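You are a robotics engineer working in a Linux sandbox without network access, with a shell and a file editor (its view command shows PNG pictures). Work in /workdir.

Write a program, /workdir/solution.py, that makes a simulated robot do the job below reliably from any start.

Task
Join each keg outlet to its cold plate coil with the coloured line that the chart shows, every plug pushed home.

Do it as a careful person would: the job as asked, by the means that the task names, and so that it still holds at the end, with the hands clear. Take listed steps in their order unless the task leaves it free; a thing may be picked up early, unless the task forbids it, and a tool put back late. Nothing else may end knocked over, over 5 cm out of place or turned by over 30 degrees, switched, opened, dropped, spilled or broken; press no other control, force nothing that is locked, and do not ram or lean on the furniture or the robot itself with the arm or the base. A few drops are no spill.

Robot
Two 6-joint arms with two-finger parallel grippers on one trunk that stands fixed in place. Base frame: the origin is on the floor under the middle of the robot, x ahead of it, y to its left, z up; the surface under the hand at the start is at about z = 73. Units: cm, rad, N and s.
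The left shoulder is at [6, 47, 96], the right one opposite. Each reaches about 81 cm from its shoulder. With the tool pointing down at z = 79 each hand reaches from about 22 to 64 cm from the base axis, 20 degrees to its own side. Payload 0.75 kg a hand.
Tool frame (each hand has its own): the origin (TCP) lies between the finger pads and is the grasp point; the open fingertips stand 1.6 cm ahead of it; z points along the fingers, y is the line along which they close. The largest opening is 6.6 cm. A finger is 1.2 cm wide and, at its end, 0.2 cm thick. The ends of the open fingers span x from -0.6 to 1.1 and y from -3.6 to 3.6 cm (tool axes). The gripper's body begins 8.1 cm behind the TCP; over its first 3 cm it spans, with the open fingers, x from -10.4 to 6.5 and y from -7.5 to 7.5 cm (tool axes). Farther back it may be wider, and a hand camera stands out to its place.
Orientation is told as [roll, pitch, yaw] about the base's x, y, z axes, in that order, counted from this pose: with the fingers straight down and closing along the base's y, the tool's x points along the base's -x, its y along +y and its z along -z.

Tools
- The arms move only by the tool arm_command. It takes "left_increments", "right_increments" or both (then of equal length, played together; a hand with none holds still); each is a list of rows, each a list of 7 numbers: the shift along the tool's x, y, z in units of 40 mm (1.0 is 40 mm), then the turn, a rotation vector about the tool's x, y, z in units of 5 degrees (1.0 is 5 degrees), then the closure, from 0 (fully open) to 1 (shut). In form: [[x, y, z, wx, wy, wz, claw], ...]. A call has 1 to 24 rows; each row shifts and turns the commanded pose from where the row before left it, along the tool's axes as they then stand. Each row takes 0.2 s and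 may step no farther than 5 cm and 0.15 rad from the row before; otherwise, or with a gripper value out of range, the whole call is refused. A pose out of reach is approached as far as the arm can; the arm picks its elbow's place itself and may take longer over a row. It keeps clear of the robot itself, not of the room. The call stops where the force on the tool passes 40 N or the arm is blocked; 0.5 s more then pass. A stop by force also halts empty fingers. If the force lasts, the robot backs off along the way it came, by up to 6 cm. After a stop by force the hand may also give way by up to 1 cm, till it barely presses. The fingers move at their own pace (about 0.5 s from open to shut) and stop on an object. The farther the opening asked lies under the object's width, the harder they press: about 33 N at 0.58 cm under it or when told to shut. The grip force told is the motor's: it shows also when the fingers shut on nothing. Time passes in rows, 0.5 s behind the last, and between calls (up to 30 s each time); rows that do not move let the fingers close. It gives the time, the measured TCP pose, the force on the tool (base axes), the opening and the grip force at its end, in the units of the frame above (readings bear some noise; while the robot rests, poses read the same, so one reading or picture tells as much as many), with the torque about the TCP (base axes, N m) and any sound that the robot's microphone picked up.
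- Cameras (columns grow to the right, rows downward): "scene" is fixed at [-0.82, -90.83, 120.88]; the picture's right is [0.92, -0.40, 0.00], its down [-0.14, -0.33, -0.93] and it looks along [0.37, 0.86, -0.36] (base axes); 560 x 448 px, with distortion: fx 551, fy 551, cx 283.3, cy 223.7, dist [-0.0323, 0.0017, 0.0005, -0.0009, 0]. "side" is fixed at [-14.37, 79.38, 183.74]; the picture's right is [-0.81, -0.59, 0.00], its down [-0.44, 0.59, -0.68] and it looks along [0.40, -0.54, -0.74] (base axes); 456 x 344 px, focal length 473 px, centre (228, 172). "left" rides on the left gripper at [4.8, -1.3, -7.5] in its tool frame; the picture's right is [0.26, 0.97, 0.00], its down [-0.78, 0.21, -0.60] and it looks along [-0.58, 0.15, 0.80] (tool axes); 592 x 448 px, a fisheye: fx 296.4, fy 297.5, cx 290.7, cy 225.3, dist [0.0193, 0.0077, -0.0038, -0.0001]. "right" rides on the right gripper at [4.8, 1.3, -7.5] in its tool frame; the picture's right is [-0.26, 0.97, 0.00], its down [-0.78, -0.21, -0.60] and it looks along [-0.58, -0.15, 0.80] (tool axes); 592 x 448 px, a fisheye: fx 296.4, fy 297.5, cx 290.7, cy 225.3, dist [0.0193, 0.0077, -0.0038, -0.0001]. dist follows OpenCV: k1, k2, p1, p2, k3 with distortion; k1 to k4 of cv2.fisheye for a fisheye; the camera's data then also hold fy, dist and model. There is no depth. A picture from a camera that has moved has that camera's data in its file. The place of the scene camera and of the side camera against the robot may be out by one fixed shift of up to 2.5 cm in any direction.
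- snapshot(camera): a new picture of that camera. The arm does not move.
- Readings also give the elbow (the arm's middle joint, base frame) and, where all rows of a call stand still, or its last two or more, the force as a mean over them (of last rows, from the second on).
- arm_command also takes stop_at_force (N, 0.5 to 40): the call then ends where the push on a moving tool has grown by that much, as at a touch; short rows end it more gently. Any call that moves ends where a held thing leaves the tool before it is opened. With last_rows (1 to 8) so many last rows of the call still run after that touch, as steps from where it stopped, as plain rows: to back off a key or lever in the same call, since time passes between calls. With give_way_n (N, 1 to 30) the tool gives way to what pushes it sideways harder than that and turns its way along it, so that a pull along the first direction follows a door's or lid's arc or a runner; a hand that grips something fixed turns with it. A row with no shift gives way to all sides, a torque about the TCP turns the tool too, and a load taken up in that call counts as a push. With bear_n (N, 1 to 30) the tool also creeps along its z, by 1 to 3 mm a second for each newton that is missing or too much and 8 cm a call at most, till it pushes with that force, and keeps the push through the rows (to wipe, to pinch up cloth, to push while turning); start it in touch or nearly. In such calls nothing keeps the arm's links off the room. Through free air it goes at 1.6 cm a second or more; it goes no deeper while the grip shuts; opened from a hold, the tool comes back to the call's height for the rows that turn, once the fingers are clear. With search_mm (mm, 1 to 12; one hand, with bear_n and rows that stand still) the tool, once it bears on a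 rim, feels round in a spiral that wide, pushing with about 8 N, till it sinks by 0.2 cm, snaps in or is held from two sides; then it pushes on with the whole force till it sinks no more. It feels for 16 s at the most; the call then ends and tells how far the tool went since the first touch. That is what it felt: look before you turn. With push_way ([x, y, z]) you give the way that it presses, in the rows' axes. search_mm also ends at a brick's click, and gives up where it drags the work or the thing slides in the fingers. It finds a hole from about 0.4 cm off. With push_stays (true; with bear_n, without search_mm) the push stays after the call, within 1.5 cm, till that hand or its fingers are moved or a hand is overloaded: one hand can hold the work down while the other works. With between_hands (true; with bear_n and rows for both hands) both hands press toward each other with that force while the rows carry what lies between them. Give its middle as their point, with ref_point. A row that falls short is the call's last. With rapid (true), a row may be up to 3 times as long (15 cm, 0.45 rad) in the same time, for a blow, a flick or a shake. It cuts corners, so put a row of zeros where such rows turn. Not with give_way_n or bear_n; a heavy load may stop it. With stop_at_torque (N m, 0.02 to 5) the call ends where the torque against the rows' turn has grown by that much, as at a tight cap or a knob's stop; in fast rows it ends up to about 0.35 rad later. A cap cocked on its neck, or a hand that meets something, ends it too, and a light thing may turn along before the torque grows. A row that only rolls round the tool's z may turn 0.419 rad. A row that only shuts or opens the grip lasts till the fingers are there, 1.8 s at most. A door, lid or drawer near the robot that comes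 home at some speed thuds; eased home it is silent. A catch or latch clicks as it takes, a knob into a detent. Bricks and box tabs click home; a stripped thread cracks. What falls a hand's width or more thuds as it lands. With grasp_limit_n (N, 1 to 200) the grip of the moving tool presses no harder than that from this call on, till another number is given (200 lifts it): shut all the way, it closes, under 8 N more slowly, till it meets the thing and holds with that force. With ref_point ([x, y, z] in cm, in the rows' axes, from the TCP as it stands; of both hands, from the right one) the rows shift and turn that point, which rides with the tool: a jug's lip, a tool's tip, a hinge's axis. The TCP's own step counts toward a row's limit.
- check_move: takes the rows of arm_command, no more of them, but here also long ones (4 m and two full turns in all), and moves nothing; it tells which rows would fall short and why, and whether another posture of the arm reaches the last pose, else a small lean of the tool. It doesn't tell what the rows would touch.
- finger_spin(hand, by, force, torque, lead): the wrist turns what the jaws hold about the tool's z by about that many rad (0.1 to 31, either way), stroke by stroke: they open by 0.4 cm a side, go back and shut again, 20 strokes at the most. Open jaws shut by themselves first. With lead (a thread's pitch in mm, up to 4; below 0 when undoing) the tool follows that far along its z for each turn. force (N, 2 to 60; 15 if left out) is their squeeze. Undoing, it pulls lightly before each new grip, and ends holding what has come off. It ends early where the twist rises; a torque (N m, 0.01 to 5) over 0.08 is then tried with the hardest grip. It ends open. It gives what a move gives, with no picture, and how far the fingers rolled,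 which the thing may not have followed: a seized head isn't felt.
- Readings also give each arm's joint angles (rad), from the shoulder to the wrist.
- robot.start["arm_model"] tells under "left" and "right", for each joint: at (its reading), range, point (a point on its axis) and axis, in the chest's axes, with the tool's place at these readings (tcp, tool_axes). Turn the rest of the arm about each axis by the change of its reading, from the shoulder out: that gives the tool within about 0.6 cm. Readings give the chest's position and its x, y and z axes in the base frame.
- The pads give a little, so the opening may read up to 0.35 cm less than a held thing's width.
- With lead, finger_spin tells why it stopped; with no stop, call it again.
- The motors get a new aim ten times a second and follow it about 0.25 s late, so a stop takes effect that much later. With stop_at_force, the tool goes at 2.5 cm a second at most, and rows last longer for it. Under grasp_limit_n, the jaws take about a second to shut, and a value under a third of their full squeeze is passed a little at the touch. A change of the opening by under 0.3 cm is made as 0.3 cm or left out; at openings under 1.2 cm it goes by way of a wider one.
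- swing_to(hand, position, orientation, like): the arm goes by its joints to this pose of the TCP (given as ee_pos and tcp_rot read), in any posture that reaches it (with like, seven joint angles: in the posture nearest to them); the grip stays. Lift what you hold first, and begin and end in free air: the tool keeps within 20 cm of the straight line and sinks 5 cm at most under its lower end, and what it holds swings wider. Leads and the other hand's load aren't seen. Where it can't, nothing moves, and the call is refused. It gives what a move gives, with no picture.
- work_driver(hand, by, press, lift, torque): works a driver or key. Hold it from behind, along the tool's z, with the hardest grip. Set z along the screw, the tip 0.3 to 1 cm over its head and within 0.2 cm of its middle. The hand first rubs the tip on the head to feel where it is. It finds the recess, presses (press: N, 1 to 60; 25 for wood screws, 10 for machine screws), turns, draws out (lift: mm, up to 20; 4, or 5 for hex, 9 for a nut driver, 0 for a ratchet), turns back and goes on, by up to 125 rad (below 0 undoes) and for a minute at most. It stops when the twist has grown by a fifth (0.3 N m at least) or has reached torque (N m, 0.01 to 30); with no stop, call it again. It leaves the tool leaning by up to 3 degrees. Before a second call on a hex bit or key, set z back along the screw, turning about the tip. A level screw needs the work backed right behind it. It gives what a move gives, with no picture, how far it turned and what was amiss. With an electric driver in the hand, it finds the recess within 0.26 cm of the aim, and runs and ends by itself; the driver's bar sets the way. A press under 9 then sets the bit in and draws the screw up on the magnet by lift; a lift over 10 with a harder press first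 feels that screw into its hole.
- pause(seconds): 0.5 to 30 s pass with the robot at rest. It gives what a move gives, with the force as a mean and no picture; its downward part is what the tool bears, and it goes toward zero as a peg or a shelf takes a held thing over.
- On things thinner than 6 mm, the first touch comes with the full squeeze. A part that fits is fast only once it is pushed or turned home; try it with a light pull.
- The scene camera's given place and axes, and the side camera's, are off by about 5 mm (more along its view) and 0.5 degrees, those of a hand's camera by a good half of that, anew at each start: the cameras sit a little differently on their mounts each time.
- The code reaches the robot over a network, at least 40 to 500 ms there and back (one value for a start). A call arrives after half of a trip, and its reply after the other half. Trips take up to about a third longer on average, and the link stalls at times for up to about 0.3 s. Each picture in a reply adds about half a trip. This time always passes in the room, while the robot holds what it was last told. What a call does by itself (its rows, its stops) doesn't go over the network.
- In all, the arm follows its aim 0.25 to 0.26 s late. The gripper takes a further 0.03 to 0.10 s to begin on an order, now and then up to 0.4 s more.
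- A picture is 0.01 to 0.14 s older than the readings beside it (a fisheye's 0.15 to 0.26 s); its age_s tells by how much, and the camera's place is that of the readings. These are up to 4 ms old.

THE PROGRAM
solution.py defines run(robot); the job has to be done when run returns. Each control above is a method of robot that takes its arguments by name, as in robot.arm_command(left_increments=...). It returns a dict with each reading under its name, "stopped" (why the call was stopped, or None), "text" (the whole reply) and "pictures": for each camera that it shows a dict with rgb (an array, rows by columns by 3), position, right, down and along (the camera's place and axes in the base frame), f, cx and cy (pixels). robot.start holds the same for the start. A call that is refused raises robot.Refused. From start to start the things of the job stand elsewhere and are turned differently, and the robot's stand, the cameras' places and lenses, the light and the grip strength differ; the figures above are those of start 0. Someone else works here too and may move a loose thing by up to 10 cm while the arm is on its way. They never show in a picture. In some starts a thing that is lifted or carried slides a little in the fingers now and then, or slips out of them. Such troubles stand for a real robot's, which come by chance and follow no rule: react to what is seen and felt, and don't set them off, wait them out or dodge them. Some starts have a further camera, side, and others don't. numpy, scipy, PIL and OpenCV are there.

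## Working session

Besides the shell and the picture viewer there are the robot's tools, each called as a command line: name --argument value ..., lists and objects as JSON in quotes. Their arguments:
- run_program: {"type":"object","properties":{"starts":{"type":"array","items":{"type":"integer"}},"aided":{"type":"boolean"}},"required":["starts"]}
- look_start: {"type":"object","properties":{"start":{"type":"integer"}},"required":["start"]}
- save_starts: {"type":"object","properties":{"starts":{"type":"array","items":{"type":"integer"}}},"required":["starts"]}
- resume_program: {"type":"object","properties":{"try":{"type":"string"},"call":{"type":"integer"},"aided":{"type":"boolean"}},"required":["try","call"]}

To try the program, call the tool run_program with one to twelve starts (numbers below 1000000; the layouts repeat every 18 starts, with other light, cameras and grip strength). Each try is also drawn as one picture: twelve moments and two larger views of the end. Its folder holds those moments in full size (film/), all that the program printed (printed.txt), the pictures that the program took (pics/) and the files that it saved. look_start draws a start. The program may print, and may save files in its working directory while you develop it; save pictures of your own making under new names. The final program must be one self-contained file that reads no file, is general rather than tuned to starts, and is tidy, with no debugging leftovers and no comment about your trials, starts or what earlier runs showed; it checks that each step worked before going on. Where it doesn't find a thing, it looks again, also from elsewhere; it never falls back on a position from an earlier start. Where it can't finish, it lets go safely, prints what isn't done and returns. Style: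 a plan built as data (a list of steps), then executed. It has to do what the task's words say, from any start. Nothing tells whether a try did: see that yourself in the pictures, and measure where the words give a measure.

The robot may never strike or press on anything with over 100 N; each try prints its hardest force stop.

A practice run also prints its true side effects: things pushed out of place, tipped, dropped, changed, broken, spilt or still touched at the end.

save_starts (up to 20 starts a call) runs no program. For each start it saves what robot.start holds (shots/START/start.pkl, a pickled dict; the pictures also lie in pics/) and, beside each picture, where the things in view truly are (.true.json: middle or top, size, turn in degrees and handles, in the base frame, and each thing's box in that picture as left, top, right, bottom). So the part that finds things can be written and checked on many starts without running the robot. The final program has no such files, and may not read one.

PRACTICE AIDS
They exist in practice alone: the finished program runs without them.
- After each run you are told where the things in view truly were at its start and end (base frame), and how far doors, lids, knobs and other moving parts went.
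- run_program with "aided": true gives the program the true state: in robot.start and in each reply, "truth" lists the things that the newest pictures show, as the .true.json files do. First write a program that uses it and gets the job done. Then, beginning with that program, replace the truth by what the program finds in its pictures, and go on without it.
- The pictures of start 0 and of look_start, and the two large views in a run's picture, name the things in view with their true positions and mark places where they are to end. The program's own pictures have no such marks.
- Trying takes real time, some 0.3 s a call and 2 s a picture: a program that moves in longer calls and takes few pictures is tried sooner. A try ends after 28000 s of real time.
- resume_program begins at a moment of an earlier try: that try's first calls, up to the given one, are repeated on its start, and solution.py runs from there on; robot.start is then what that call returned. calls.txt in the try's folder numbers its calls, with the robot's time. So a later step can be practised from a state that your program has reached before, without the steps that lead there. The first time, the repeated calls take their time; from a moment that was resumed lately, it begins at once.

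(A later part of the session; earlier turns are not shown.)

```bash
    room = step * cv2.distanceTransform((~taken).astype(np.uint8), cv2.DIST_L2, 3) * np.where(seen, 1, 0.3)
    return lambda points: read_pixels(room.astype(np.float32), ((points[..., :2] - corner) / step)[..., ::-1], 0)


EOF
cat > src/e_job.py <<'EOF'
# ---------------------------------------------------------------- the job

TRAVEL_HEIGHT = 13.0  # of the tool above the table
TRIES_PER_PLUG = 9

# Places to look from: the tool's x, its y and its height above the table, then yaw and pitch.
# They are written for the left hand and mirrored for the right one.
TABLE_VIEWS = [(30, 25, 33, 0, -12), (38, 21, 30, 90, 0)]
MORE_TABLE_VIEWS = [(36, 6, 27, 0, -5), (44, 4, 24, 60, -10), (27, 8, 28, 30, 8), (42, 36, 26, 60, -10), (29, 22, 24, 90, 0)]
BOX_VIEWS = [(36, 14, 24, 0, -35), (33, 20, 22, 0, -42), (33, 8, 26, 0, -40), (39, 24, 22, 0, -42)]
CHART_VIEWS = [(47, 24, 37, 0, -42), (43, 16, 39, 0, -44), (46, 32, 35, 0, -46), (38, 24, 36, 0, -52)]


@dataclass(eq=False)
class Step:
    """Put an end of this line home in this socket."""
    colour: str
    socket: Socket
    name: str
    done: bool = False
    troubles: list = field(default_factory=list)
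    tries: int = 0

    @property
    def mouth(self):
        return self.socket.box.sockets[self.socket.number]


class Job:
    def __init__(self, robot):
        self.sounds = []
        self.arms = [Arm(robot, hand, self.sounds) for hand in SIDE]
        self.table = TABLE_Z
        self.boxes = []
        self.plan = []
        self.views = []

    def heard(self, sound):
        return any(sound in line for line in self.sounds)

    # ---- looking round

    def outlook(self, arm, place):
        x, y, height, yaw, pitch = place
        return Pose(np.array([x, y * arm.side, self.table + height]), attitude(yaw * arm.side, pitch))

    def travel(self, arm, goal, **options):
        """Go to a pose by a way that stays above the boxes and the lines."""
        here, height = arm.pose, self.table + TRAVEL_HEIGHT
        way = [shifted(end, (height - end.p[2]) * UP) for end in (here, goal) if end.p[2] < height - 1]
        if not arm.move(*[pose for pose in way if arm.posture(pose) is not None], goal, rest=2, **options):
            raise Trouble(f"the {arm.hand} arm was held up on its way")

    def look_from(self, arm, pose):
        arm.opening = FULL_OPENING
        self.travel(arm, pose)
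        return arm.look()

    def park(self, arm):
        self.travel(arm, self.outlook(arm, TABLE_VIEWS[0]))

    def overview(self, arms):
        return [self.look_from(arm, self.outlook(arm, place)) for arm in arms for place in TABLE_VIEWS[::-1]]

    def facing(self, arm, box):
        """A close place from which a hand's camera sees all of a box's sockets and labels."""
        return Pose(box.middle - 10.5 * box.inward + 11.5 * UP, attitude(box.yaw, -40, -8 * arm.side))

    def find_box(self, arm):
        """Find the row of sockets on an arm's side; gives the box, the views and the rings' sightings."""
        for place in BOX_VIEWS:
            view = self.look_from(arm, self.outlook(arm, place))
            rows = find_rows(view, Box(np.array([place[0] + 17.0, place[1] * arm.side, self.table + 4]), 0.0, 5.0))
            rows = [row for row in rows if row[2, 1] * arm.side > 0]
            if rows:
                row = max(rows, key=lambda row: row[2, 1] * arm.side)
                box = Box(row.mean(0), 0.0, length(row[0] - row[-1]) / 4)
                close = self.look_from(arm, self.facing(arm, box))
                sights = [(view, row)] + [(close, r) for r in find_rows(close, box) if length(r[2] - row[2]) < 6][:1]
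                return box, [view, close], [(v, box, k, v.project(r[k])) for v, r in sights for k in range(5)]
        raise Trouble(f"no row of sockets was found on the {arm.hand}")

    def survey(self):
        """Find the boxes and calibrate the arms on them and on the plugs."""
        for arm in self.arms:
            self.park(arm)
        for _ in range(3):
            self.boxes, self.views, rings = [], [], []
            for arm in self.arms:
                arm.offsets, arm.mount_error = np.zeros(6), np.zeros(6)
                box, views, sights = self.find_box(arm)
                self.boxes.append(box)
                self.views += views + self.overview([arm])
                rings += sights
            plugs = plug_sightings(self.views, TABLE_Z, self.boxes)
            calibrate(self.arms, self.boxes, rings, plugs)
            rings = ring_sightings(self.views, self.boxes)
            self.table, miss = calibrate(self.arms, self.boxes, rings, plugs)
            if miss < 0.7 and len(rings) >= 20:
                return
        raise Trouble("the pictures of the boxes do not agree")

    def read_wiring(self):
        for place, (arm, box) in product(CHART_VIEWS, zip(self.arms, self.boxes)):
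            rows = read_chart(self.look_from(arm, self.outlook(arm, place)), box, self.table)
            self.park(arm)
            labelled = [view for view in self.views if length(view.eye - box.middle) < 45 and view.axes[0, 2] > 0.85]
            found = rows and wiring(rows, labelled, self.boxes)
            if found:
                return found
        raise Trouble("the chart could not be read")

    def make_plan(self):
        """Two steps for each line. The lines nearest the boxes come first, as the others will cover them."""
        ends = self.read_wiring()
        plugs = self.loose_plugs(self.views)

        def distance(colour):
            own = [min(box.distance(p.centre * [1, 0, 1] + box.middle * LEFT) for box in self.boxes)
                   for p in plugs if p.colour == colour]
            return np.mean(own) + min(own) if own else 30.0

        self.plan = [Step(colour, socket, f"the {colour} line in {kind} {socket.number + 1} from the left")
                     for colour in sorted(ends, key=distance) for socket, kind in zip(ends[colour], ("keg outlet", "coil"))]

    def loose_plugs(self, views):
        """The plugs that lie on the table, each from its best view."""
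        left = {colour: 2 - sum(s.done for s in self.plan if s.colour == colour) for colour in COLOURS}
        seen = [p for view in views for p in find_plugs(view, self.table, self.boxes, [c for c in left if left[c]])]
        plugs = []
        for plug in sorted(seen, key=lambda p: length(p.centre - p.view.eye) / 100 - p.score):
            if left[plug.colour] and not any(same(plug, p, 5) for p in plugs) and not self.is_seated(plug):
                left[plug.colour] -= 1
                plugs.append(plug)
        return plugs

    def is_seated(self, plug):
        sight = unit(plug.centre - plug.view.eye)
        return any(length(np.cross(s.mouth - 1.5 * s.socket.box.inward - plug.view.eye, sight)) < 2.0
                   for s in self.plan if s.done and s.colour == plug.colour)

    def plug_for(self, step, plugs):
        """The loose end that is meant for a step's socket, or None."""
        other = next(s for s in self.plan if s.colour == step.colour and s is not step)
        own = sorted((p for p in plugs if p.colour == step.colour), key=lambda p: (other.mouth - step.mouth) @ p.centre)
        if len(own) == 1 and not other.done and length(own[0].centre - other.mouth) < length(own[0].centre - step.mouth):
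            return None
        return own[0] if own else None

    # ---- choosing a grasp

    def plugging_roll(self, arm, step):
        """The least roll toward its own side with which an arm can push a plug home there, or None."""
        box = step.socket.box
        for roll in -arm.side * np.arange(0, 36, 5):
            if arm.reaches(holding(step.mouth - box.inward, attitude(box.yaw, LEAN, roll)), elbow=0.95):
                return roll
        return None

    def clearance(self, pose, approach, opening):
        """How near the hand comes to a box or a seated plug on its way down to a pose."""
        points = np.concatenate([pose.p + lift * approach + hand_points(opening) @ pose.R.T for lift in (0, 2.5, 5)])
        gaps = [box.distance(points).min() for box in self.boxes]
        for step in (s for s in self.plan if s.done):
            seated = step.mouth - np.arange(0, 5.1, 0.7)[:, None] * step.socket.box.inward
            gaps.append(length(points[:, None] - seated).min() - PLUG_RADIUS)
        return min(gaps)

    def targets(self, step, plug, views):
        """What could be gripped to get at a plug: (cost, point, heading, radius, view)."""
        if plug is not None:
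            yield 0.0, plug.at(GRIP_AT), plug.axis, PLUG_RADIUS, plug.view
        seated = [s.mouth for s in self.plan if s.colour == step.colour and s.done]
        for view in views if plug is None else [plug.view]:
            for point, axis in cord_spots(view, step.colour, self.table, self.boxes):
                if plug is None:
                    far = length(point - seated[0]) if seated else 25 + point[1] * np.sign(step.mouth[1])
                    yield 16 - 0.1 * far, point, axis, CORD_RADIUS, view
                elif 3.8 < length(point - plug.centre) < 16 and (point - plug.centre) @ plug.axis < -2:
                    yield 3 + 0.25 * length(point - plug.centre), point, axis * np.sign(axis @ plug.axis), CORD_RADIUS, view

    def best_grasp(self, step, plug, views, arms):
        """The least awkward way to take hold of a step's plug, or None."""
        pluggers = [arm for arm in arms if self.plugging_roll(arm, step) is not None]
        options = []
        for cost, point, axis, radius, view in self.targets(step, plug, views):
            room = elbow_room(view, step.colour, point, axis, self.table) - radius
            gap = 0.7 if room > 1.3 else 0.4
            cost += np.interp(room, (0.0, 0.5, 0.9, 1.4), (12, 8, 1.2, 0)) + 2.5 * step.troubles.count(radius)
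            for arm, flip, pitch, roll in product(arms, (0, 180), (LEAN, LEAN + 5, 0), (0, -10, 10, -20, 20, -28, 28)):
                direct = radius == PLUG_RADIUS and arm in pluggers and not flip and pitch < 0 and abs(roll) <= 10
                if radius == PLUG_RADIUS or (abs(roll) <= 10 and pitch != LEAN + 5):
                    awkward = 3 * (not direct) + abs(roll) / 14 + flip / 360 + abs(pitch - LEAN * direct) / 30
                    awkward += max(0.0, -point[1] * arm.side) / 20
                    yaw = (bearing(axis) + flip + 180) % 360 - 180
                    options.append((cost + awkward, arm, point, (yaw, pitch, roll), 2 * (radius + gap), radius, direct))
        for cost, arm, point, angles, opening, radius, direct in sorted(options, key=lambda o: o[0])[:400]:
            pose = grasp_pose(point, attitude(*angles), opening, self.table)
            approach = attitude(angles[0], 0, angles[2]) @ -UP
            if (self.clearance(pose, approach, opening) > 0.45 and arm.reaches(pose)
                    and arm.reaches(shifted(pose, HOVER * approach))):
                return Grasp(cost, arm, pose, approach, opening, plug, radius == CORD_RADIUS, direct)
        return None

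    def choose(self, steps):
        """The step to work on now and its grasp: the plan's order, unless a plug is in another's way."""
        self.views = self.overview(self.arms)
        plugs = self.loose_plugs(self.views)
        for place, arm in product(MORE_TABLE_VIEWS, self.arms):
            if self.plug_for(steps[0], plugs) is not None:
                break
            self.views.append(self.look_from(arm, self.outlook(arm, place)))
            self.park(arm)
            plugs = self.loose_plugs(self.views)
        colours = list(dict.fromkeys(step.colour for step in steps))
        best = (np.inf, steps[0], None)
        for step in steps:
            delay = 4.5 * np.sqrt(colours.index(step.colour))
            plug = self.plug_for(step, plugs)
            if delay < best[0] and (plug is not None or step is steps[0]):
                grasp = self.best_grasp(step, plug, self.views, self.arms)
                if grasp and grasp.cost + delay < best[0]:
                    best = (grasp.cost + delay, step, grasp)
        return best[1:]

    # ---- picking up and laying down

    def aim_grasp(self, step, grasp):
        """Hover over a grasp and settle it from close by, following the plug if it has been moved."""
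        arm = grasp.arm
        for _ in range(4):
            arm.opening = 4.5
            self.travel(arm, shifted(grasp.pose, HOVER * grasp.approach))
            view = arm.look()
            plug = grasp.plug
            if plug is not None:
                seen = [p for p in find_plugs(view, self.table, self.boxes, [step.colour])
                        if same(p, plug, 14) and not self.is_seated(p)]
                if not seen and not grasp.on_cord:
                    raise Trouble("the plug is not where it was seen")
                plug = seen[0] if seen else Plug(plug.colour, plug.centre, plug.axis, plug.score, view)
            former, grasp = grasp, self.best_grasp(step, plug, [view], [arm])
            if grasp is None or grasp.cost > former.cost + 5:
                raise Trouble("there is no room for the fingers")
            if length(grasp.pose.p - former.pose.p) < 2.5 and length(turn_vector(grasp.pose.R @ former.pose.R.T)) < 0.4:
                return grasp
        raise Trouble("the plug does not stay in one place")

    def touch_down(self, arm, pose, approach):
        """Lower the fingertips till they meet the table; gives how far above the pose they stopped."""
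        for height in (2.6, 1.8, 1.0):
            arm.move(shifted(pose, height * approach), stride=1.0, stop_at_force=20)
        for _ in range(2):
            arm.move(shifted(pose, -0.5 * approach), stride=0.3, stop_at_force=5)
            height = (arm.pose.p - pose.p) @ approach
            if height < 0.35:
                break
        return height

    def holds(self, arm, on_cord=False):
        return 0.25 < arm.width < 0.9 if on_cord else 1.2 < arm.width < 1.75

    def pick(self, grasp):
        """Take hold and lift; gives the plug's place in the tool's frame, if it was seen."""
        arm = grasp.arm
        arm.opening = grasp.opening
        if self.touch_down(arm, grasp.pose, grasp.approach) > 0.8:
            raise Trouble("something lies under the fingers")
        arm.grip(0.0)
        if not self.holds(arm, grasp.on_cord):
            raise Trouble(f"the fingers closed to {arm.width:.1f} cm")
        tool = arm.pose
        arm.move(shifted(grasp.pose, 4 * grasp.approach), stride=1.5)
        if not self.holds(arm, grasp.on_cord):
            raise Trouble("it slipped from the fingers")
        if grasp.plug is not None:
            centre, axis = (grasp.plug.centre - tool.p) @ tool.R, grasp.plug.axis @ tool.R
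            return Plug(grasp.plug.colour, centre * [1, 0, 1], unit(axis * [1, 0, 1]))
        return None

    def resting_place(self, step, arm, pose, centre, heading):
        """Where a hand, now at this pose with a plug at centre, should put it down for a direct grasp."""
        room = free_space(self.views, self.table, self.boxes, step.colour)
        other = next(s for s in self.plan if s.colour == step.colour and s is not step)
        side = np.sign(step.mouth[1] - other.mouth[1])
        options = []
        for x, y, yaw in product(np.arange(27, 46, 2.0), np.arange(-44, 45, 2.0), side * np.array([90, 60, 30, 0])):
            spot = np.array([x, y, centre[2]])
            if other.done and length(spot - other.mouth) > 46:
                continue
            free = room((spot + np.arange(-4, 3.1, 1)[:, None] * level(yaw))[None]).min()
            swing = (yaw - heading + 180) % 360 - 180
            cost = 2 * max(0.0, 4 - free) + abs(length(spot - centre) - 9) / 6 + abs(swing) / 50
            options.append((cost + max(0.0, 14 - y * side) / 4, spot, yaw, turn(np.radians(swing) * UP)))
        takers = [a for a in self.arms if self.plugging_roll(a, step) is not None]
        for _, spot, yaw, swing in sorted(options, key=lambda o: o[0])[:600]:
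            goal = Pose(spot + swing @ (pose.p - centre), swing @ pose.R)
            regrasp = holding(spot, attitude(yaw, LEAN))
            if (self.clearance(goal, UP, 3.0) > 1.5 and self.clearance(regrasp, UP, 3.0) > 2.5 and arm.reaches(goal)
                    and any(a.reaches(regrasp, elbow=0.7) for a in takers)):
                return goal
        raise Trouble("there is no free place for the plug")

    def lay_down(self, step, grasp):
        """Carry what a grasp has taken to a free place and let it go there."""
        arm, plug = grasp.arm, grasp.plug
        centre = grasp.pose.p if plug is None else plug.centre
        heading = bearing(-grasp.pose.R[:, 0] if plug is None else plug.axis)
        goal = self.resting_place(step, arm, grasp.pose, centre, heading)
        arm.move(shifted(grasp.pose, 6 * grasp.approach), shifted(goal, 6 * UP), shifted(goal, 2 * UP), stride=2.0)
        arm.move(shifted(goal, 0.3 * UP), stride=0.5, stop_at_force=8)
        self.let_go(arm)

    def let_go(self, arm):
        """Open the fingers a little and draw them back the way they point."""
        arm.grip(max(arm.width, 1.6) + 1.2)
        here = arm.pose
        back = unit(UP - here.R[:, 2])
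        arm.move(shifted(here, 2.5 * back), stride=1.0)
        arm.move(shifted(here, HOVER * back), rest=2)

    # ---- plugging in

    def lined_up(self, step, held, roll, mouth, gap):
        """The pose that puts the held plug on a socket's axis, its tip this far from the mouth."""
        box = step.socket.box
        R = attitude(box.yaw, np.degrees(np.arctan2(-held.axis[2], -held.axis[0])), roll)
        return Pose(mouth - gap * box.inward - R @ held.at(PLUG_TIP), R)

    def sight(self, step, arm, held):
        """From one picture: how the plug now sits in the fingers, and where the socket's mouth is."""
        view, box = arm.look(), step.socket.box
        tool = view.tool
        plug, agreement = find_held(view, Plug(held.colour, tool.p + tool.R @ held.centre, tool.R @ held.axis))
        if not self.holds(arm) or agreement < 0.35:
            raise Trouble("the plug is no longer in the fingers")
        rings = find_rings(view, box.face(step.mouth, 2.8, 2.8, 0.04), [RING_RADIUS], 0.6)
        held = Plug(held.colour, (plug.centre - tool.p) @ tool.R, plug.axis @ tool.R)
        return held, rings[0][0] if rings else None

    def line_up(self, step, arm, held):
        """Carry the plug to its socket and bring its tip to the mouth; gives the plug and the mouth."""
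        roll, mouth = self.plugging_roll(arm, step), step.mouth
        before = self.lined_up(step, held, roll, mouth, 5.5)
        self.travel(arm, shifted(before, 0.5 * UP))
        for gap in (3.6, 1.9):
            arm.move(self.lined_up(step, held, roll, mouth, gap), stride=1.0, rest=2)
            held, ring = self.sight(step, arm, held)
            mouth = mouth if ring is None else ring
            lean = np.degrees(np.arctan2(-held.axis[2], -held.axis[0]))
            if not LEAN - 22 < lean < LEAN + 11:
                raise Trouble("the plug has tipped in the fingers")
        for gap in (1.0, 0.4):
            arm.move(self.lined_up(step, held, roll, mouth, gap), stride=0.5, rest=2)
        return held, mouth, roll

    def tip(self, arm, held):
        tool = arm.pose
        return tool.p + tool.R @ held.at(PLUG_TIP)

    def enter(self, step, arm, held, mouth, roll, feel):
        """Get the pin into the socket's bore, feeling round for it if it meets the rim."""
        inward, idle = step.socket.box.inward, arm.force

        def depth():
            return (self.tip(arm, held) - mouth) @ inward

        for _ in range(12):
            arm.move(self.lined_up(step, held, roll, mouth, -depth() - 0.3), stride=0.3, rest=2)
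            if (idle - arm.force) @ inward > 7 or self.heard("snap"):
                break
        if (feel or depth() < 0.5) and not self.heard("snap"):
            self.ease(arm, held)
            arm.play([], rest=24, bear_n=9, search_mm=5, push_way=[float(v) for v in inward @ arm.pose.R])
        return idle

    def push_home(self, step, arm, held, idle):
        """Push ever harder with no load to the side, which would jam the pin; wiggle it if it sticks."""
        box = step.socket.box
        for push, wiggle in [(10, 0), (14, 0), (17, 0), (20, 0), (20, 3), (23, 0), (23, 4), (26, 5), (28, 0), (28, 7)]:
            if self.heard("snap"):
                break
            lacking = push * box.inward - (idle - arm.force)
            circle = [wiggle * (np.cos(a) * box.across + np.sin(a) * UP) for a in np.linspace(0, 2 * np.pi, 9) if wiggle]
            if not arm.press([0.9 * lacking, *np.diff([0 * UP, *circle, 0 * UP], axis=0)], self.tip(arm, held)):
                break
        if self.heard("snap") and not arm.stopped:
            arm.press([0.7 * (15 * box.inward - (idle - arm.force))], self.tip(arm, held))
        self.ease(arm, held)
        return self.heard("snap")

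    def ease(self, arm, held):
        """Take the load off the arm, so that it does not jump when the fingers open."""
        for _ in range(4):
            if length(arm.force) < 3:
                break
            arm.press([0.9 * arm.force], self.tip(arm, held))

    def plug_in(self, step, arm, held):
        for attempt in range(3):
            held, mouth, roll = self.line_up(step, arm, held)
            self.sounds[:] = [line for line in self.sounds if "snap" not in line]
            idle = self.enter(step, arm, held, mouth, roll, feel=attempt > 0)
            if self.push_home(step, arm, held, idle):
                self.let_go(arm)
                step.done = True
                return
            arm.move(self.lined_up(step, held, roll, mouth, 3.0), stride=0.5)
        raise Trouble("the plug did not snap home")

    # ---- running the plan

    def recover(self, arm):
        """After a trouble: put down what the hand holds, and lift the hand clear."""
        if arm.opening == 0 and arm.width > 0.2:
            here = arm.pose
            low = grasp_pose(here.p, here.R, 3.0, self.table)
            for back in np.arange(0, 14, 2.0):
                goal = Pose(np.r_[here.p[:2], low.p[2] + 0.4] - back * AHEAD, here.R)
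                if self.clearance(goal, UP, 3.0) > 5 or here.p[2] < goal.p[2] + 1:
                    break
            if arm.posture(goal) is not None:
                arm.move(Pose(np.r_[goal.p[:2], here.p[2]], goal.R), stride=1.5)
                arm.move(goal, stride=0.5, stop_at_force=8)
        if arm.opening == 0 or arm.pose.p[2] < self.table + HOVER:
            self.let_go(arm)

    def work(self, step, grasp):
        grasp = self.aim_grasp(step, grasp)
        try:
            held = self.pick(grasp)
        except Trouble:
            step.troubles.append(CORD_RADIUS if grasp.on_cord else PLUG_RADIUS)
            raise
        if grasp.direct:
            self.plug_in(step, grasp.arm, held)
        else:
            self.lay_down(step, grasp)

    def execute(self):
        while steps := [s for s in self.plan if not s.done and s.tries < TRIES_PER_PLUG]:
            step, grasp = self.choose(steps)
            step.tries += 1
            if grasp is None:
                self.plan.sort(key=lambda s: s is step)
                continue
            try:
                self.work(step, grasp)
            except Trouble as trouble:
                print(f"{step.name}: {trouble}")
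                self.recover(grasp.arm)
            self.travel(grasp.arm, self.outlook(grasp.arm, TABLE_VIEWS[-1]))


def run(robot):
    job = Job(robot)
    job.survey()
    job.make_plan()
    job.execute()
    for arm in job.arms:
        job.park(arm)
    for step in job.plan:
        if not step.done:
            print(f"Not done: {step.name}.")
EOF
cat > dev.py <<'EOF'


# ======== development harness
import pickle, time, traceback, builtins
np.set_printoptions(precision=2, suppress=True, linewidth=200)
_run = run
class Spy:
    def __init__(s, robot):
        s.robot = robot; s.start = robot.start; s.Refused = robot.Refused; s.n = 0; s.last = robot.start; s.views = []; s.truth = {}; s.ctx = []
    def arm_command(s, **k):
        r = s.robot.arm_command(**k); s.n += 1; s.last = r
        h = 'left' if 'left_increments' in k else 'right'
        ex = [l[:150] for l in r['text'].split('\n') if not l.startswith(('left_', 'right_', 'chest', 'time_s', 'left joints', 'right joints', 'stops so far'))]
        near = [(t['name'].split()[0], t['centre'], t['tilt']) for t in r.get('truth', []) if 'plug' in t['name'] and length(np.array(t['centre']) - r[h + '_ee_pos']) < 3.5]
        log('   ', s.n, r['time_s'], s.ctx[-1:], h[0], r[h + '_ee_pos'], 'F', np.array(r.get(h + '_mean force', r[h + '_contact_force'])).round(1), 'w', r[h + '_grip_width'], near, ex or '')
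        return r
    def snapshot(s, camera):
        r = s.robot.snapshot(camera=camera); s.n += 1; s.snap = r; return r
def log(*a):
    with open('log.txt', 'a') as f: builtins.print(*a, file=f)
def print(*a):
    log('!!', SPY.n, *a); builtins.print(SPY.n, *a)
def brief(x):
    if isinstance(x, Step): return f'<{x.colour} {"L" if x.mouth[1] > 0 else "R"}{x.socket.number}>'
    if isinstance(x, Arm): return x.hand
    if isinstance(x, Plug): return f'{x.colour}{x.centre} ax{x.axis} {x.score:.2f}'
    if isinstance(x, Grasp): return f'G(cost {x.cost:.1f} {x.arm.hand} {x.pose.p} z{x.pose.R[:, 2]} open {x.opening:.1f} cord {x.on_cord} direct {x.direct} {brief(x.plug)})'
    if isinstance(x, Pose): return f'P{x.p}'
    if isinstance(x, (tuple, list)): return '(' + ', '.join(brief(v) for v in x) + ')'
    if isinstance(x, float): return f'{x:.2f}'
    if isinstance(x, View): return f'view{x.n}'
    return str(x)[:80]
def traced(owner, name):
    f = owner[name] if isinstance(owner, dict) else getattr(owner, name)
    def g(*a, **k):
        SPY.ctx.append(name)
        try: r = f(*a, **k)
        finally: SPY.ctx.pop()
        log('>', SPY.n, name, brief([v for v in a if isinstance(v, (Step, View))]), '->', brief(r)); return r
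    if isinstance(owner, dict): owner[name] = g
    else: setattr(owner, name, g)
for _n in ('choose', 'aim_grasp', 'pick', 'touch_down', 'lay_down', 'sight', 'line_up', 'enter', 'push_home', 'recover', 'let_go', 'ease', 'resting_place', 'loose_plugs', 'inspect', 'reseat', 'check_seat'):
    if hasattr(Job, _n): traced(Job, _n)
for _n in ('find_held', 'calibrate', 'find_seated', 'assign'): traced(globals(), _n)
_look = Arm.look
def look(arm):
    v = _look(arm); v.n = SPY.n
    SPY.views.append(dict(n=SPY.n, h=arm.hand, ctx=list(SPY.ctx), reading=tuple(arm.reading), angles=arm.angles, width=arm.width, offsets=arm.offsets, mount_error=arm.mount_error,
        pic={k: (cv2.imencode('.png', x, [cv2.IMWRITE_PNG_COMPRESSION, 1])[1] if k == 'rgb' else x) for k, x in SPY.snap['pictures'][arm.hand].items()}, truth=SPY.snap.get('truth')))
    return v
Arm.look = look
_init = Job.__init__
def init(job, robot):
    _init(job, robot); SPY.job = job
Job.__init__ = init
def run(robot):
    global SPY
    SPY = Spy(robot); t0 = time.process_time()
    try: _run(SPY)
    except Exception: builtins.print(traceback.format_exc()[-900:]); log(traceback.format_exc())
    finally:
        j = SPY.job
        log('boxes', [(b.middle, b.yaw, b.pitch) for b in j.boxes], j.table, [np.degrees(a.offsets) for a in j.arms], [a.mount_error for a in j.arms])
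        builtins.print('done', sum(s.done for s in j.plan), 'tries', [s.tries for s in j.plan], 'cpu', round(time.process_time() - t0))
        pickle.dump(dict(start={k: v for k, v in robot.start.items() if k != 'pictures'}, views=SPY.views, boxes=[(b.middle, b.yaw, b.pitch) for b in j.boxes], table=j.table), open('views.pkl', 'wb'))
EOF
cat > build.sh <<'EOF'
#!/bin/sh
cd /workdir
if [ "$1" = final ]; then cat src/[a-e]_*.py > solution.py; else cat src/[a-e]_*.py dev.py > solution.py; fi
python -m py_compile solution.py && wc -l solution.py
EOF
chmod +x build.sh; ./build.sh; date
```

```text
1391 solution.py
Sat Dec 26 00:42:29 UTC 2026
```

run_program --starts '[0]' --aided true

```text
start 0: the program ran to its end; ended at 73 s after 42 calls; force stops 0; side effects: none; picture: runs/014_start0/film.png
truly, at the start (base frame, cm): green beer line middle [34.9, -8.5, 73.4]; green line plug middle [40.8, 21.1, 73.8], turned -23.0 degrees; green line plug middle [34.3, -38.8, 73.8], turned 180.0 degrees; orange beer line middle [30.6, 2.2, 73.5]; orange line plug middle [34.3, 32.3, 73.8], turned 178.0 degrees; orange line plug middle [22.9, -27.1, 73.8], turned -21.0 degrees; black beer line middle [48.7, 3.4, 73.4]; black line plug middle [54.9, 33.1, 73.8], turned 173.0 degrees; black line plug middle [44.2, -26.5, 73.8], turned 174.0 degrees; yellow beer line middle [29.8, -6.3, 73.4]; yellow line plug middle [29.8, 24.0, 73.9], turned -158.0 degrees; yellow line plug middle [31.9, -36.5, 73.9], turned -27.0 degrees; blue beer line middle [51.0, -13.6, 73.5]; blue line plug middle [45.0, 15.5, 73.8], turned -143.0 degrees; blue line plug middle [51.2, -43.9, 73.8], turned -1.0 degrees; line chart middle [77.6, 24.3, 86.3], turned -86.0 degrees
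truly, at the end (base frame, cm): green beer line middle [34.9, -8.5, 73.4]; green line plug middle [40.8, 21.1, 73.8], turned -23.0 degrees; green line plug middle [34.3, -38.8, 73.8], turned 180.0 degrees; orange beer line middle [30.6, 2.2, 73.5]; orange line plug middle [34.3, 32.3, 73.8], turned 178.0 degrees; orange line plug middle [22.9, -27.1, 73.8], turned -21.0 degrees; black beer line middle [48.7, 3.4, 73.4]; black line plug middle [54.9, 33.1, 73.8], turned 173.0 degrees; black line plug middle [44.2, -26.5, 73.8], turned 174.0 degrees; yellow beer line middle [29.8, -6.3, 73.4]; yellow line plug middle [29.8, 24.0, 73.9], turned -158.0 degrees; yellow line plug middle [31.9, -36.5, 73.9], turned -27.0 degrees; blue beer line middle [51.0, -13.6, 73.5]; blue line plug middle [45.0, 15.5, 73.8], turned -143.0 degrees; blue line plug middle [51.2, -43.9, 73.8], turned -1.0 degrees
Traceback (most recent call last):
  File "solution.py", line 1385, in run
    try: _run(SPY)
         ~~~~^^^^^
  File "solution.py", line 1320, in run
    job.make_plan()
    ~~~~~~~~~~~~~^^
  File "solution.py", line 977, in make_plan
    ends = self.read_wiring()
  File "solution.py", line 973, in read_wiring
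    raise Trouble("the chart could not be read")
<run_path>.Trouble: the chart could not be read

done 0 tries [] cpu 6
```

```bash
cd /workdir && ls && ls runs | tail -5 && wc -l src/*.py dev.py && cat build.sh && cat src/a_core.py
```

```text
__pycache__
build.sh
cam.py
dev.py
lib0.py
mont.py
pics
ref13.pkl
replay.py
runs
shots
solution.py
src
start0
t10.py
t11.py
t2.py
t3.py
t4.py
t5.py
t6.py
t7.py
t8.py
t9.py
t_col.py
t_fing.py
t_plug.py
t_ring.py
v
013_start15
013_start5
013_start7
013_start9
014_start0
  350 src/a_core.py
  330 src/b_vision.py
  109 src/c_chart.py
   73 src/d_grasp.py
  464 src/e_job.py
   65 dev.py
 1391 total
#!/bin/sh
cd /workdir
if [ "$1" = final ]; then cat src/[a-e]_*.py > solution.py; else cat src/[a-e]_*.py dev.py > solution.py; fi
python -m py_compile solution.py && wc -l solution.py
"""Join each keg outlet to its cold plate coil with the line that the chart shows.

The hand cameras find the sockets, read the chart and calibrate the arms. The chart
becomes a list of steps, one for each plug. A step takes the plug from the table, lines
it up with its socket by sight and pushes it straight in until it snaps home.
Units are cm, N and rad; attitudes are written in degrees.
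"""
from collections import namedtuple
from dataclasses import dataclass, field
from functools import cached_property
from itertools import product

import cv2
import numpy as np
from scipy.optimize import least_squares, linear_sum_assignment
from scipy.spatial.transform import Rotation

SIDE = {"left": 1, "right": -1}
AHEAD, LEFT, UP = np.eye(3)
TOOL_DOWN = np.diag([-1.0, 1.0, -1.0])
TABLE_Z = 73.0
FULL_OPENING = 6.6
JOINTS = [0, 1, 3, 4, 5, 6]
JOINT_STIFFNESS = 100.0 * np.array([67, 230, 250, 70, 140, 10])  # N cm / rad
# A finger in the tool's frame, from its root to its tip: z, least x, greatest x, thickness.
FINGER = np.array([[-8.1, -3.4, 2.8, 4.2], [-5.5, -2.7, 2.8, 3.4], [-4.5, -2.4, 2.5, 3.0],
                   [-3.8, -2.2, 1.8, 2.1], [1.6, -0.6, 0.6, 0.2]])


class Trouble(Exception):
    """A step did not work; the text says why."""


# ---------------------------------------------------------------- geometry

Pose = namedtuple("Pose", "p R")


def unit(v):
    v = np.asarray(v, float)
    return v / np.maximum(np.linalg.norm(v, axis=-1, keepdims=True), 1e-12)


def length(v):
    return np.linalg.norm(v, axis=-1)


def soften(errors, tolerance):
    """Errors as a least-squares fit should count them, so that stray ones pull little."""
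    return np.sign(errors) * tolerance * np.sqrt(np.log1p((errors / tolerance) ** 2))


def turn(vector):
    return cv2.Rodrigues(np.asarray(vector, float))[0]


def turn_vector(matrix):
    return Rotation.from_matrix(matrix).as_rotvec()


def attitude(yaw, pitch=0.0, roll=0.0):
    """Tool axes: leant forward by pitch, rolled about the heading, then turned to it."""
    yaw, pitch, roll = np.radians([yaw, pitch, roll])
    return turn(yaw * UP) @ turn(roll * AHEAD) @ turn(pitch * LEFT) @ TOOL_DOWN


def bearing(v):
    return float(np.degrees(np.arctan2(v[1], v[0])))


def level(yaw):
    return np.array([np.cos(np.radians(yaw)), np.sin(np.radians(yaw)), 0.0])


def shifted(pose, by):
    return Pose(pose.p + by, pose.R)


def between(a, b, stride=3.0, swing=0.12):
    """Evenly spaced poses from a to b, whose heading never passes through straight back."""
    yaws = np.array([np.arctan2(-x.R[0, 1], x.R[1, 1]) for x in (a, b)])
    first, last = (turn(-yaw * UP) @ x.R for yaw, x in zip(yaws, (a, b)))
    tilt = turn_vector(last @ first.T)
    angle = abs(yaws[1] - yaws[0]) + length(tilt)
    count = int(np.ceil(max(length(b.p - a.p) / stride, angle / swing, 1)))
    return [Pose(a.p + t * (b.p - a.p), turn(np.interp(t, (0, 1), yaws) * UP) @ turn(t * tilt) @ first)
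            for t in np.linspace(0, 1, count + 1)]


# ---------------------------------------------------------------- arms

class Chain:
    """An arm's kinematics, as its motors read them."""

    def __init__(self, model, chest):
        self.rest = np.array(model["at"], float)[JOINTS]
        self.limits = np.array(model["range"], float)[JOINTS]
        self.points = np.array(model["point"], float)[JOINTS] + chest
        self.axes = unit(np.array(model["axis"], float)[JOINTS])
        self.tool = Pose(np.array(model["tcp"], float) + chest,
                         Rotation.from_matrix(np.array(model["tool_axes"], float).T).as_matrix())

    def forward(self, angles):
        """The joints' points and axes, and the tool's pose."""
        R, t, points, axes = np.eye(3), np.zeros(3), [], []
        for point, axis, change in zip(self.points, self.axes, angles - self.rest):
            points.append(R @ point + t)
            axes.append(R @ axis)
            step = turn(axes[-1] * change)
            R, t = step @ R, step @ (t - points[-1]) + points[-1]
        return np.array(points), np.array(axes), Pose(R @ self.tool.p + t, R @ self.tool.R)

    def jacobian(self, angles, at):
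        points, axes, _ = self.forward(angles)
        return np.vstack([np.cross(axes, at - points).T, axes.T])

    def inverse(self, pose):
        """Joint angles for a pose, or None if it is out of reach."""
        angles = self.rest.copy()
        for goal in between(self.tool, pose, 15.0, 0.6)[1:] + [pose] * 6:
            tool = self.forward(angles)[2]
            miss = np.r_[(goal.p - tool.p) / 30, turn_vector(goal.R @ tool.R.T)]
            J = self.jacobian(angles, tool.p) / np.array([30, 30, 30, 1, 1, 1])[:, None]
            angles = angles + np.clip(np.linalg.solve(J.T @ J + 1e-3 * np.eye(6), J.T @ miss), -0.7, 0.7)
        return angles if length(miss) < 0.02 and self.room(angles).min() > 0 else None

    def room(self, angles):
        return np.minimum(angles - self.limits[:, 0], self.limits[:, 1] - angles)


class Arm:
    """One arm. Poses are true ones: the readings, corrected by the calibrated joint offsets."""

    def __init__(self, robot, hand, sounds):
        self.robot, self.hand, self.side, self.sounds = robot, hand, SIDE[hand], sounds
        self.chain = Chain(robot.start["arm_model"][hand], np.array(robot.start["chest position"], float))
        self.offsets = np.zeros(6)
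        self.mount_error = np.zeros(6)
        self.mounts = []
        self.opening = FULL_OPENING
        self.note(robot.start)

    def note(self, reply):
        def value(name):
            return np.array(reply[f"{self.hand}_{name}"], float)

        self.reading = Pose(value("ee_pos"), Rotation.from_euler("xyz", value("tcp_rot")).as_matrix() @ TOOL_DOWN)
        self.angles = value("joint angles")[JOINTS]
        self.width = float(value("grip_width"))
        self.force = value("mean force" if f"{self.hand}_mean force" in reply else "contact_force")
        self.stopped = reply.get("stopped")
        self.listen(reply)

    def listen(self, reply):
        self.sounds += [line for line in (reply.get("text") or "").splitlines() if line.startswith("heard")]

    def error(self, joints):
        """The rigid motion that takes read poses to true ones, for joints placed like these."""
        R, t = np.eye(3), np.zeros(3)
        for point, axis, offset in zip(joints[0][::-1], joints[1][::-1], self.offsets[::-1]):
            step = turn(axis * offset)
            R, t = step @ R, step @ (t - point) + point
        return R, t

    def true(self, reading, joints):
        R, t = self.error(joints)
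        return Pose(R @ reading.p + t, R @ reading.R)

    @property
    def pose(self):
        return self.true(self.reading, self.chain.forward(self.angles))

    def as_read(self, pose, angles):
        R, t = self.error(self.chain.forward(angles))
        return Pose(R.T @ (pose.p - t), R.T @ pose.R)

    def posture(self, pose):
        """The joint readings at which the tool truly has this pose, or None."""
        angles = self.chain.inverse(pose)
        return None if angles is None else self.chain.inverse(self.as_read(pose, angles - self.offsets))

    def reaches(self, pose, elbow=0.35):
        """Whether the pose is reached with the elbow and wrist still bent and no joint near its stop."""
        angles = self.posture(pose)
        return angles is not None and self.chain.room(angles).min() > 0.07 and angles[2] > elbow and angles[4] > 0.2

    def play(self, path, rest=0, **options):
        """Step along a path of read poses, then rest for some rows; True if nothing stopped it."""
        claw = float(np.clip(1 - self.opening / FULL_OPENING, 0, 1))
        rows = [[*map(float, a.R.T @ (b.p - a.p) / 4), *map(float, np.degrees(turn_vector(a.R.T @ b.R)) / 5), claw]
                for a, b in zip(path, path[1:])] + [[0.0] * 6 + [claw]] * rest
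        for first in range(0, len(rows), 24):
            self.note(self.robot.arm_command(**{f"{self.hand}_increments": rows[first:first + 24]}, **options))
            if self.stopped:
                return False
        return True

    def move(self, *poses, stride=3.0, rest=0, **options):
        """Go through the poses in straight lines, counted from where the tool has really got to."""
        path = [self.reading]
        for pose in poses:
            angles = self.posture(pose)
            if angles is None:
                raise Trouble(f"{np.round(pose.p)} is out of the {self.hand} arm's reach")
            path += between(path[-1], self.as_read(pose, angles), stride)[1:]
        return self.play(path, rest, **options)

    def grip(self, opening):
        self.opening = opening
        self.play([], rest=3)

    def press(self, forces, at, travel=0.0):
        """Have the held tool press harder at a point by each of these forces in turn.

        The joints are springs, so the aim has to go aslant for the force to be straight."""
        levers = self.chain.jacobian(self.angles, at)[:3].T
        motion = self.chain.jacobian(self.angles, self.reading.p)
        path = [self.reading]
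        for force in forces:
            step = motion @ (levers @ force / JOINT_STIFFNESS)
            path += between(path[-1], Pose(path[-1].p + step[:3] + travel, turn(step[3:]) @ path[-1].R), 0.5, 0.03)[1:]
        return self.play(path, rest=2)

    def look(self):
        reply = self.robot.snapshot(camera=self.hand)
        self.listen(reply)
        return View(self, reply["pictures"][self.hand])


# ---------------------------------------------------------------- pictures

class View:
    """A picture from a hand's fisheye camera, placed by the arm's present calibration."""

    def __init__(self, arm, picture):
        self.arm, self.rgb = arm, np.asarray(picture["rgb"])
        self.focal = np.array([picture["f"], picture.get("fy", picture["f"])], float)
        self.middle = np.array([picture["cx"], picture["cy"]], float)
        self.warp = np.array(picture["dist"], float)[:4]
        self.reading, self.joints, self.width = arm.reading, arm.chain.forward(arm.angles), arm.width
        axes = Rotation.from_matrix(np.array([picture[k] for k in ("right", "down", "along")], float).T).as_matrix()
        arm.mounts.append(Pose(self.reading.R.T @ (picture["position"] - self.reading.p), self.reading.R.T @ axes))
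        self.mount = Pose(np.mean([m.p for m in arm.mounts], 0),
                          Rotation.from_matrix([m.R for m in arm.mounts]).mean().as_matrix())
        self.place()

    def place(self):
        self.tool = self.arm.true(self.reading, self.joints)
        self.eye = self.tool.p + self.tool.R @ (self.mount.p + self.arm.mount_error[:3])
        self.axes = self.tool.R @ turn(self.arm.mount_error[3:]) @ self.mount.R

    def stretch(self, angle):
        return np.polyval(np.r_[self.warp[::-1], 1], angle ** 2)

    def project(self, points):
        seen = (np.asarray(points, float) - self.eye) @ self.axes
        off = np.maximum(np.hypot(seen[..., 0], seen[..., 1]), 1e-9)
        angle = np.arctan2(off, seen[..., 2])
        return seen[..., :2] * (angle * self.stretch(angle) / off)[..., None] * self.focal + self.middle

    def ray(self, pixels):
        flat = (np.asarray(pixels, float) - self.middle) / self.focal
        angle = far = np.maximum(length(flat), 1e-9)
        for _ in range(6):
            angle = far / self.stretch(angle)
        seen = np.concatenate([flat * (np.sin(angle) / far)[..., None], np.cos(angle)[..., None]], -1)
        return seen @ self.axes.T

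    def onto(self, pixels, point, normal):
        """Where the pixels' rays meet a plane."""
        rays = self.ray(pixels)
        return self.eye + rays * ((point - self.eye) @ normal / (rays @ normal))[..., None]

    def sample(self, image, points, outside=None):
        """The image's values where these points appear."""
        return read_pixels(image, self.project(points), outside)

    def shows(self, points, margin=0.15):
        """Whether the points lie in the picture with no finger before them."""
        pixels = self.project(points)
        size = np.array(self.rgb.shape[1::-1])
        free = ((pixels > 2) & (pixels < size - 3)).all(-1) & (length(pixels - self.middle) < 1.07 * self.focal[0])
        eye, ends = (self.eye - self.tool.p) @ self.tool.R, (points - self.tool.p) @ self.tool.R
        for z in np.arange(FINGER[-1, 0], -7.0, -0.35):
            share = (z - eye[2]) / np.maximum(ends[..., 2] - eye[2], 1e-6)
            x, y = (eye[k] + share * (ends[..., k] - eye[k]) for k in (0, 1))
            front, back, thick = finger_section(z)
            out = np.abs(y) - self.width / 2
            free &= ~((share < 1) & (x > front - margin) & (x < back + margin) & (out > -margin) & (out < thick + margin))
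        return free

    @cached_property
    def table_colour(self):
        spots = grid(np.arange(24, 50, 0.5), np.arange(-50, 50, 0.5), TABLE_Z)
        seen = self.shows(spots, 0.5)
        return np.median(self.sample(self.rgb, spots)[seen] if seen.any() else self.rgb.reshape(-1, 3), 0)

    @cached_property
    def masks(self):
        """Where each line's colour and the plugs' grey show, judged against the table's colour."""
        red, green, blue = np.moveaxis(np.log((blur(self.rgb, 0.7) + 8) / (self.table_colour + 8)), -1, 0)
        warm, cool, light = red - green, blue - green, (red + green + blue) / 3
        neutral = (cool < 0.55) & (warm > -0.45)
        masks = {"green": (warm < -0.5) & (cool < 0.25),
                 "blue": (cool > 0.55) & (warm < -0.33),
                 "yellow": (cool < -0.27) & (warm < 0.04) & (warm > -0.45) & (green > -0.35),
                 "orange": (warm - cool > 0.42) & (warm >= 0.04) & (red > -0.3),
                 "black": neutral & (light < -0.35) & (cool > 0.04) & (warm < 0.02),
                 "grey": neutral & (light >= -0.35) & (cool > 0.13) & (warm < -0.08)}
        return {name: blur(mask, 0.7) for name, mask in masks.items()}

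    @cached_property
    def contrast(self):
        """Two colour differences and the brightness, in which outlines are sought."""
        soft = blur(self.rgb, 0.7)
        return np.dstack([soft[..., 0] - soft[..., 1], soft[..., 2] - soft[..., 1], 0.6 * soft.mean(2)])

    @cached_property
    def brightness(self):
        return np.log(self.rgb.astype(np.float32).mean(2) + 12)


def finger_section(z):
    """A finger's least and greatest x and its thickness at this z of the tool."""
    return [np.interp(z, FINGER[:, 0], FINGER[:, k]) for k in (1, 2, 3)]


def grid(xs, ys, z):
    x, y = np.meshgrid(xs, ys, indexing="ij")
    return np.stack([x, y, np.full(x.shape, z)], -1)


def read_pixels(image, pixels, outside=None):
    shape = pixels.shape[:-1]
    maps = np.clip(pixels, -9e3, 9e3).astype(np.float32).reshape(-1, shape[-1], 2)
    border = cv2.BORDER_REPLICATE if outside is None else cv2.BORDER_CONSTANT
    values = cv2.remap(image, maps[..., 0], maps[..., 1], cv2.INTER_LINEAR, borderMode=border, borderValue=outside or 0)
    return values.reshape(shape + image.shape[2:])


def blur(image, sigma):
    return cv2.GaussianBlur(image.astype(np.float32), (0, 0), sigma)


def peaks(score, spacing, least):
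    """Rows and columns of the local maxima, best first."""
    found = np.argwhere((score == cv2.dilate(score, np.ones((spacing, spacing)))) & (score > least))
    return found[np.argsort(-score[tuple(found.T)])]
```

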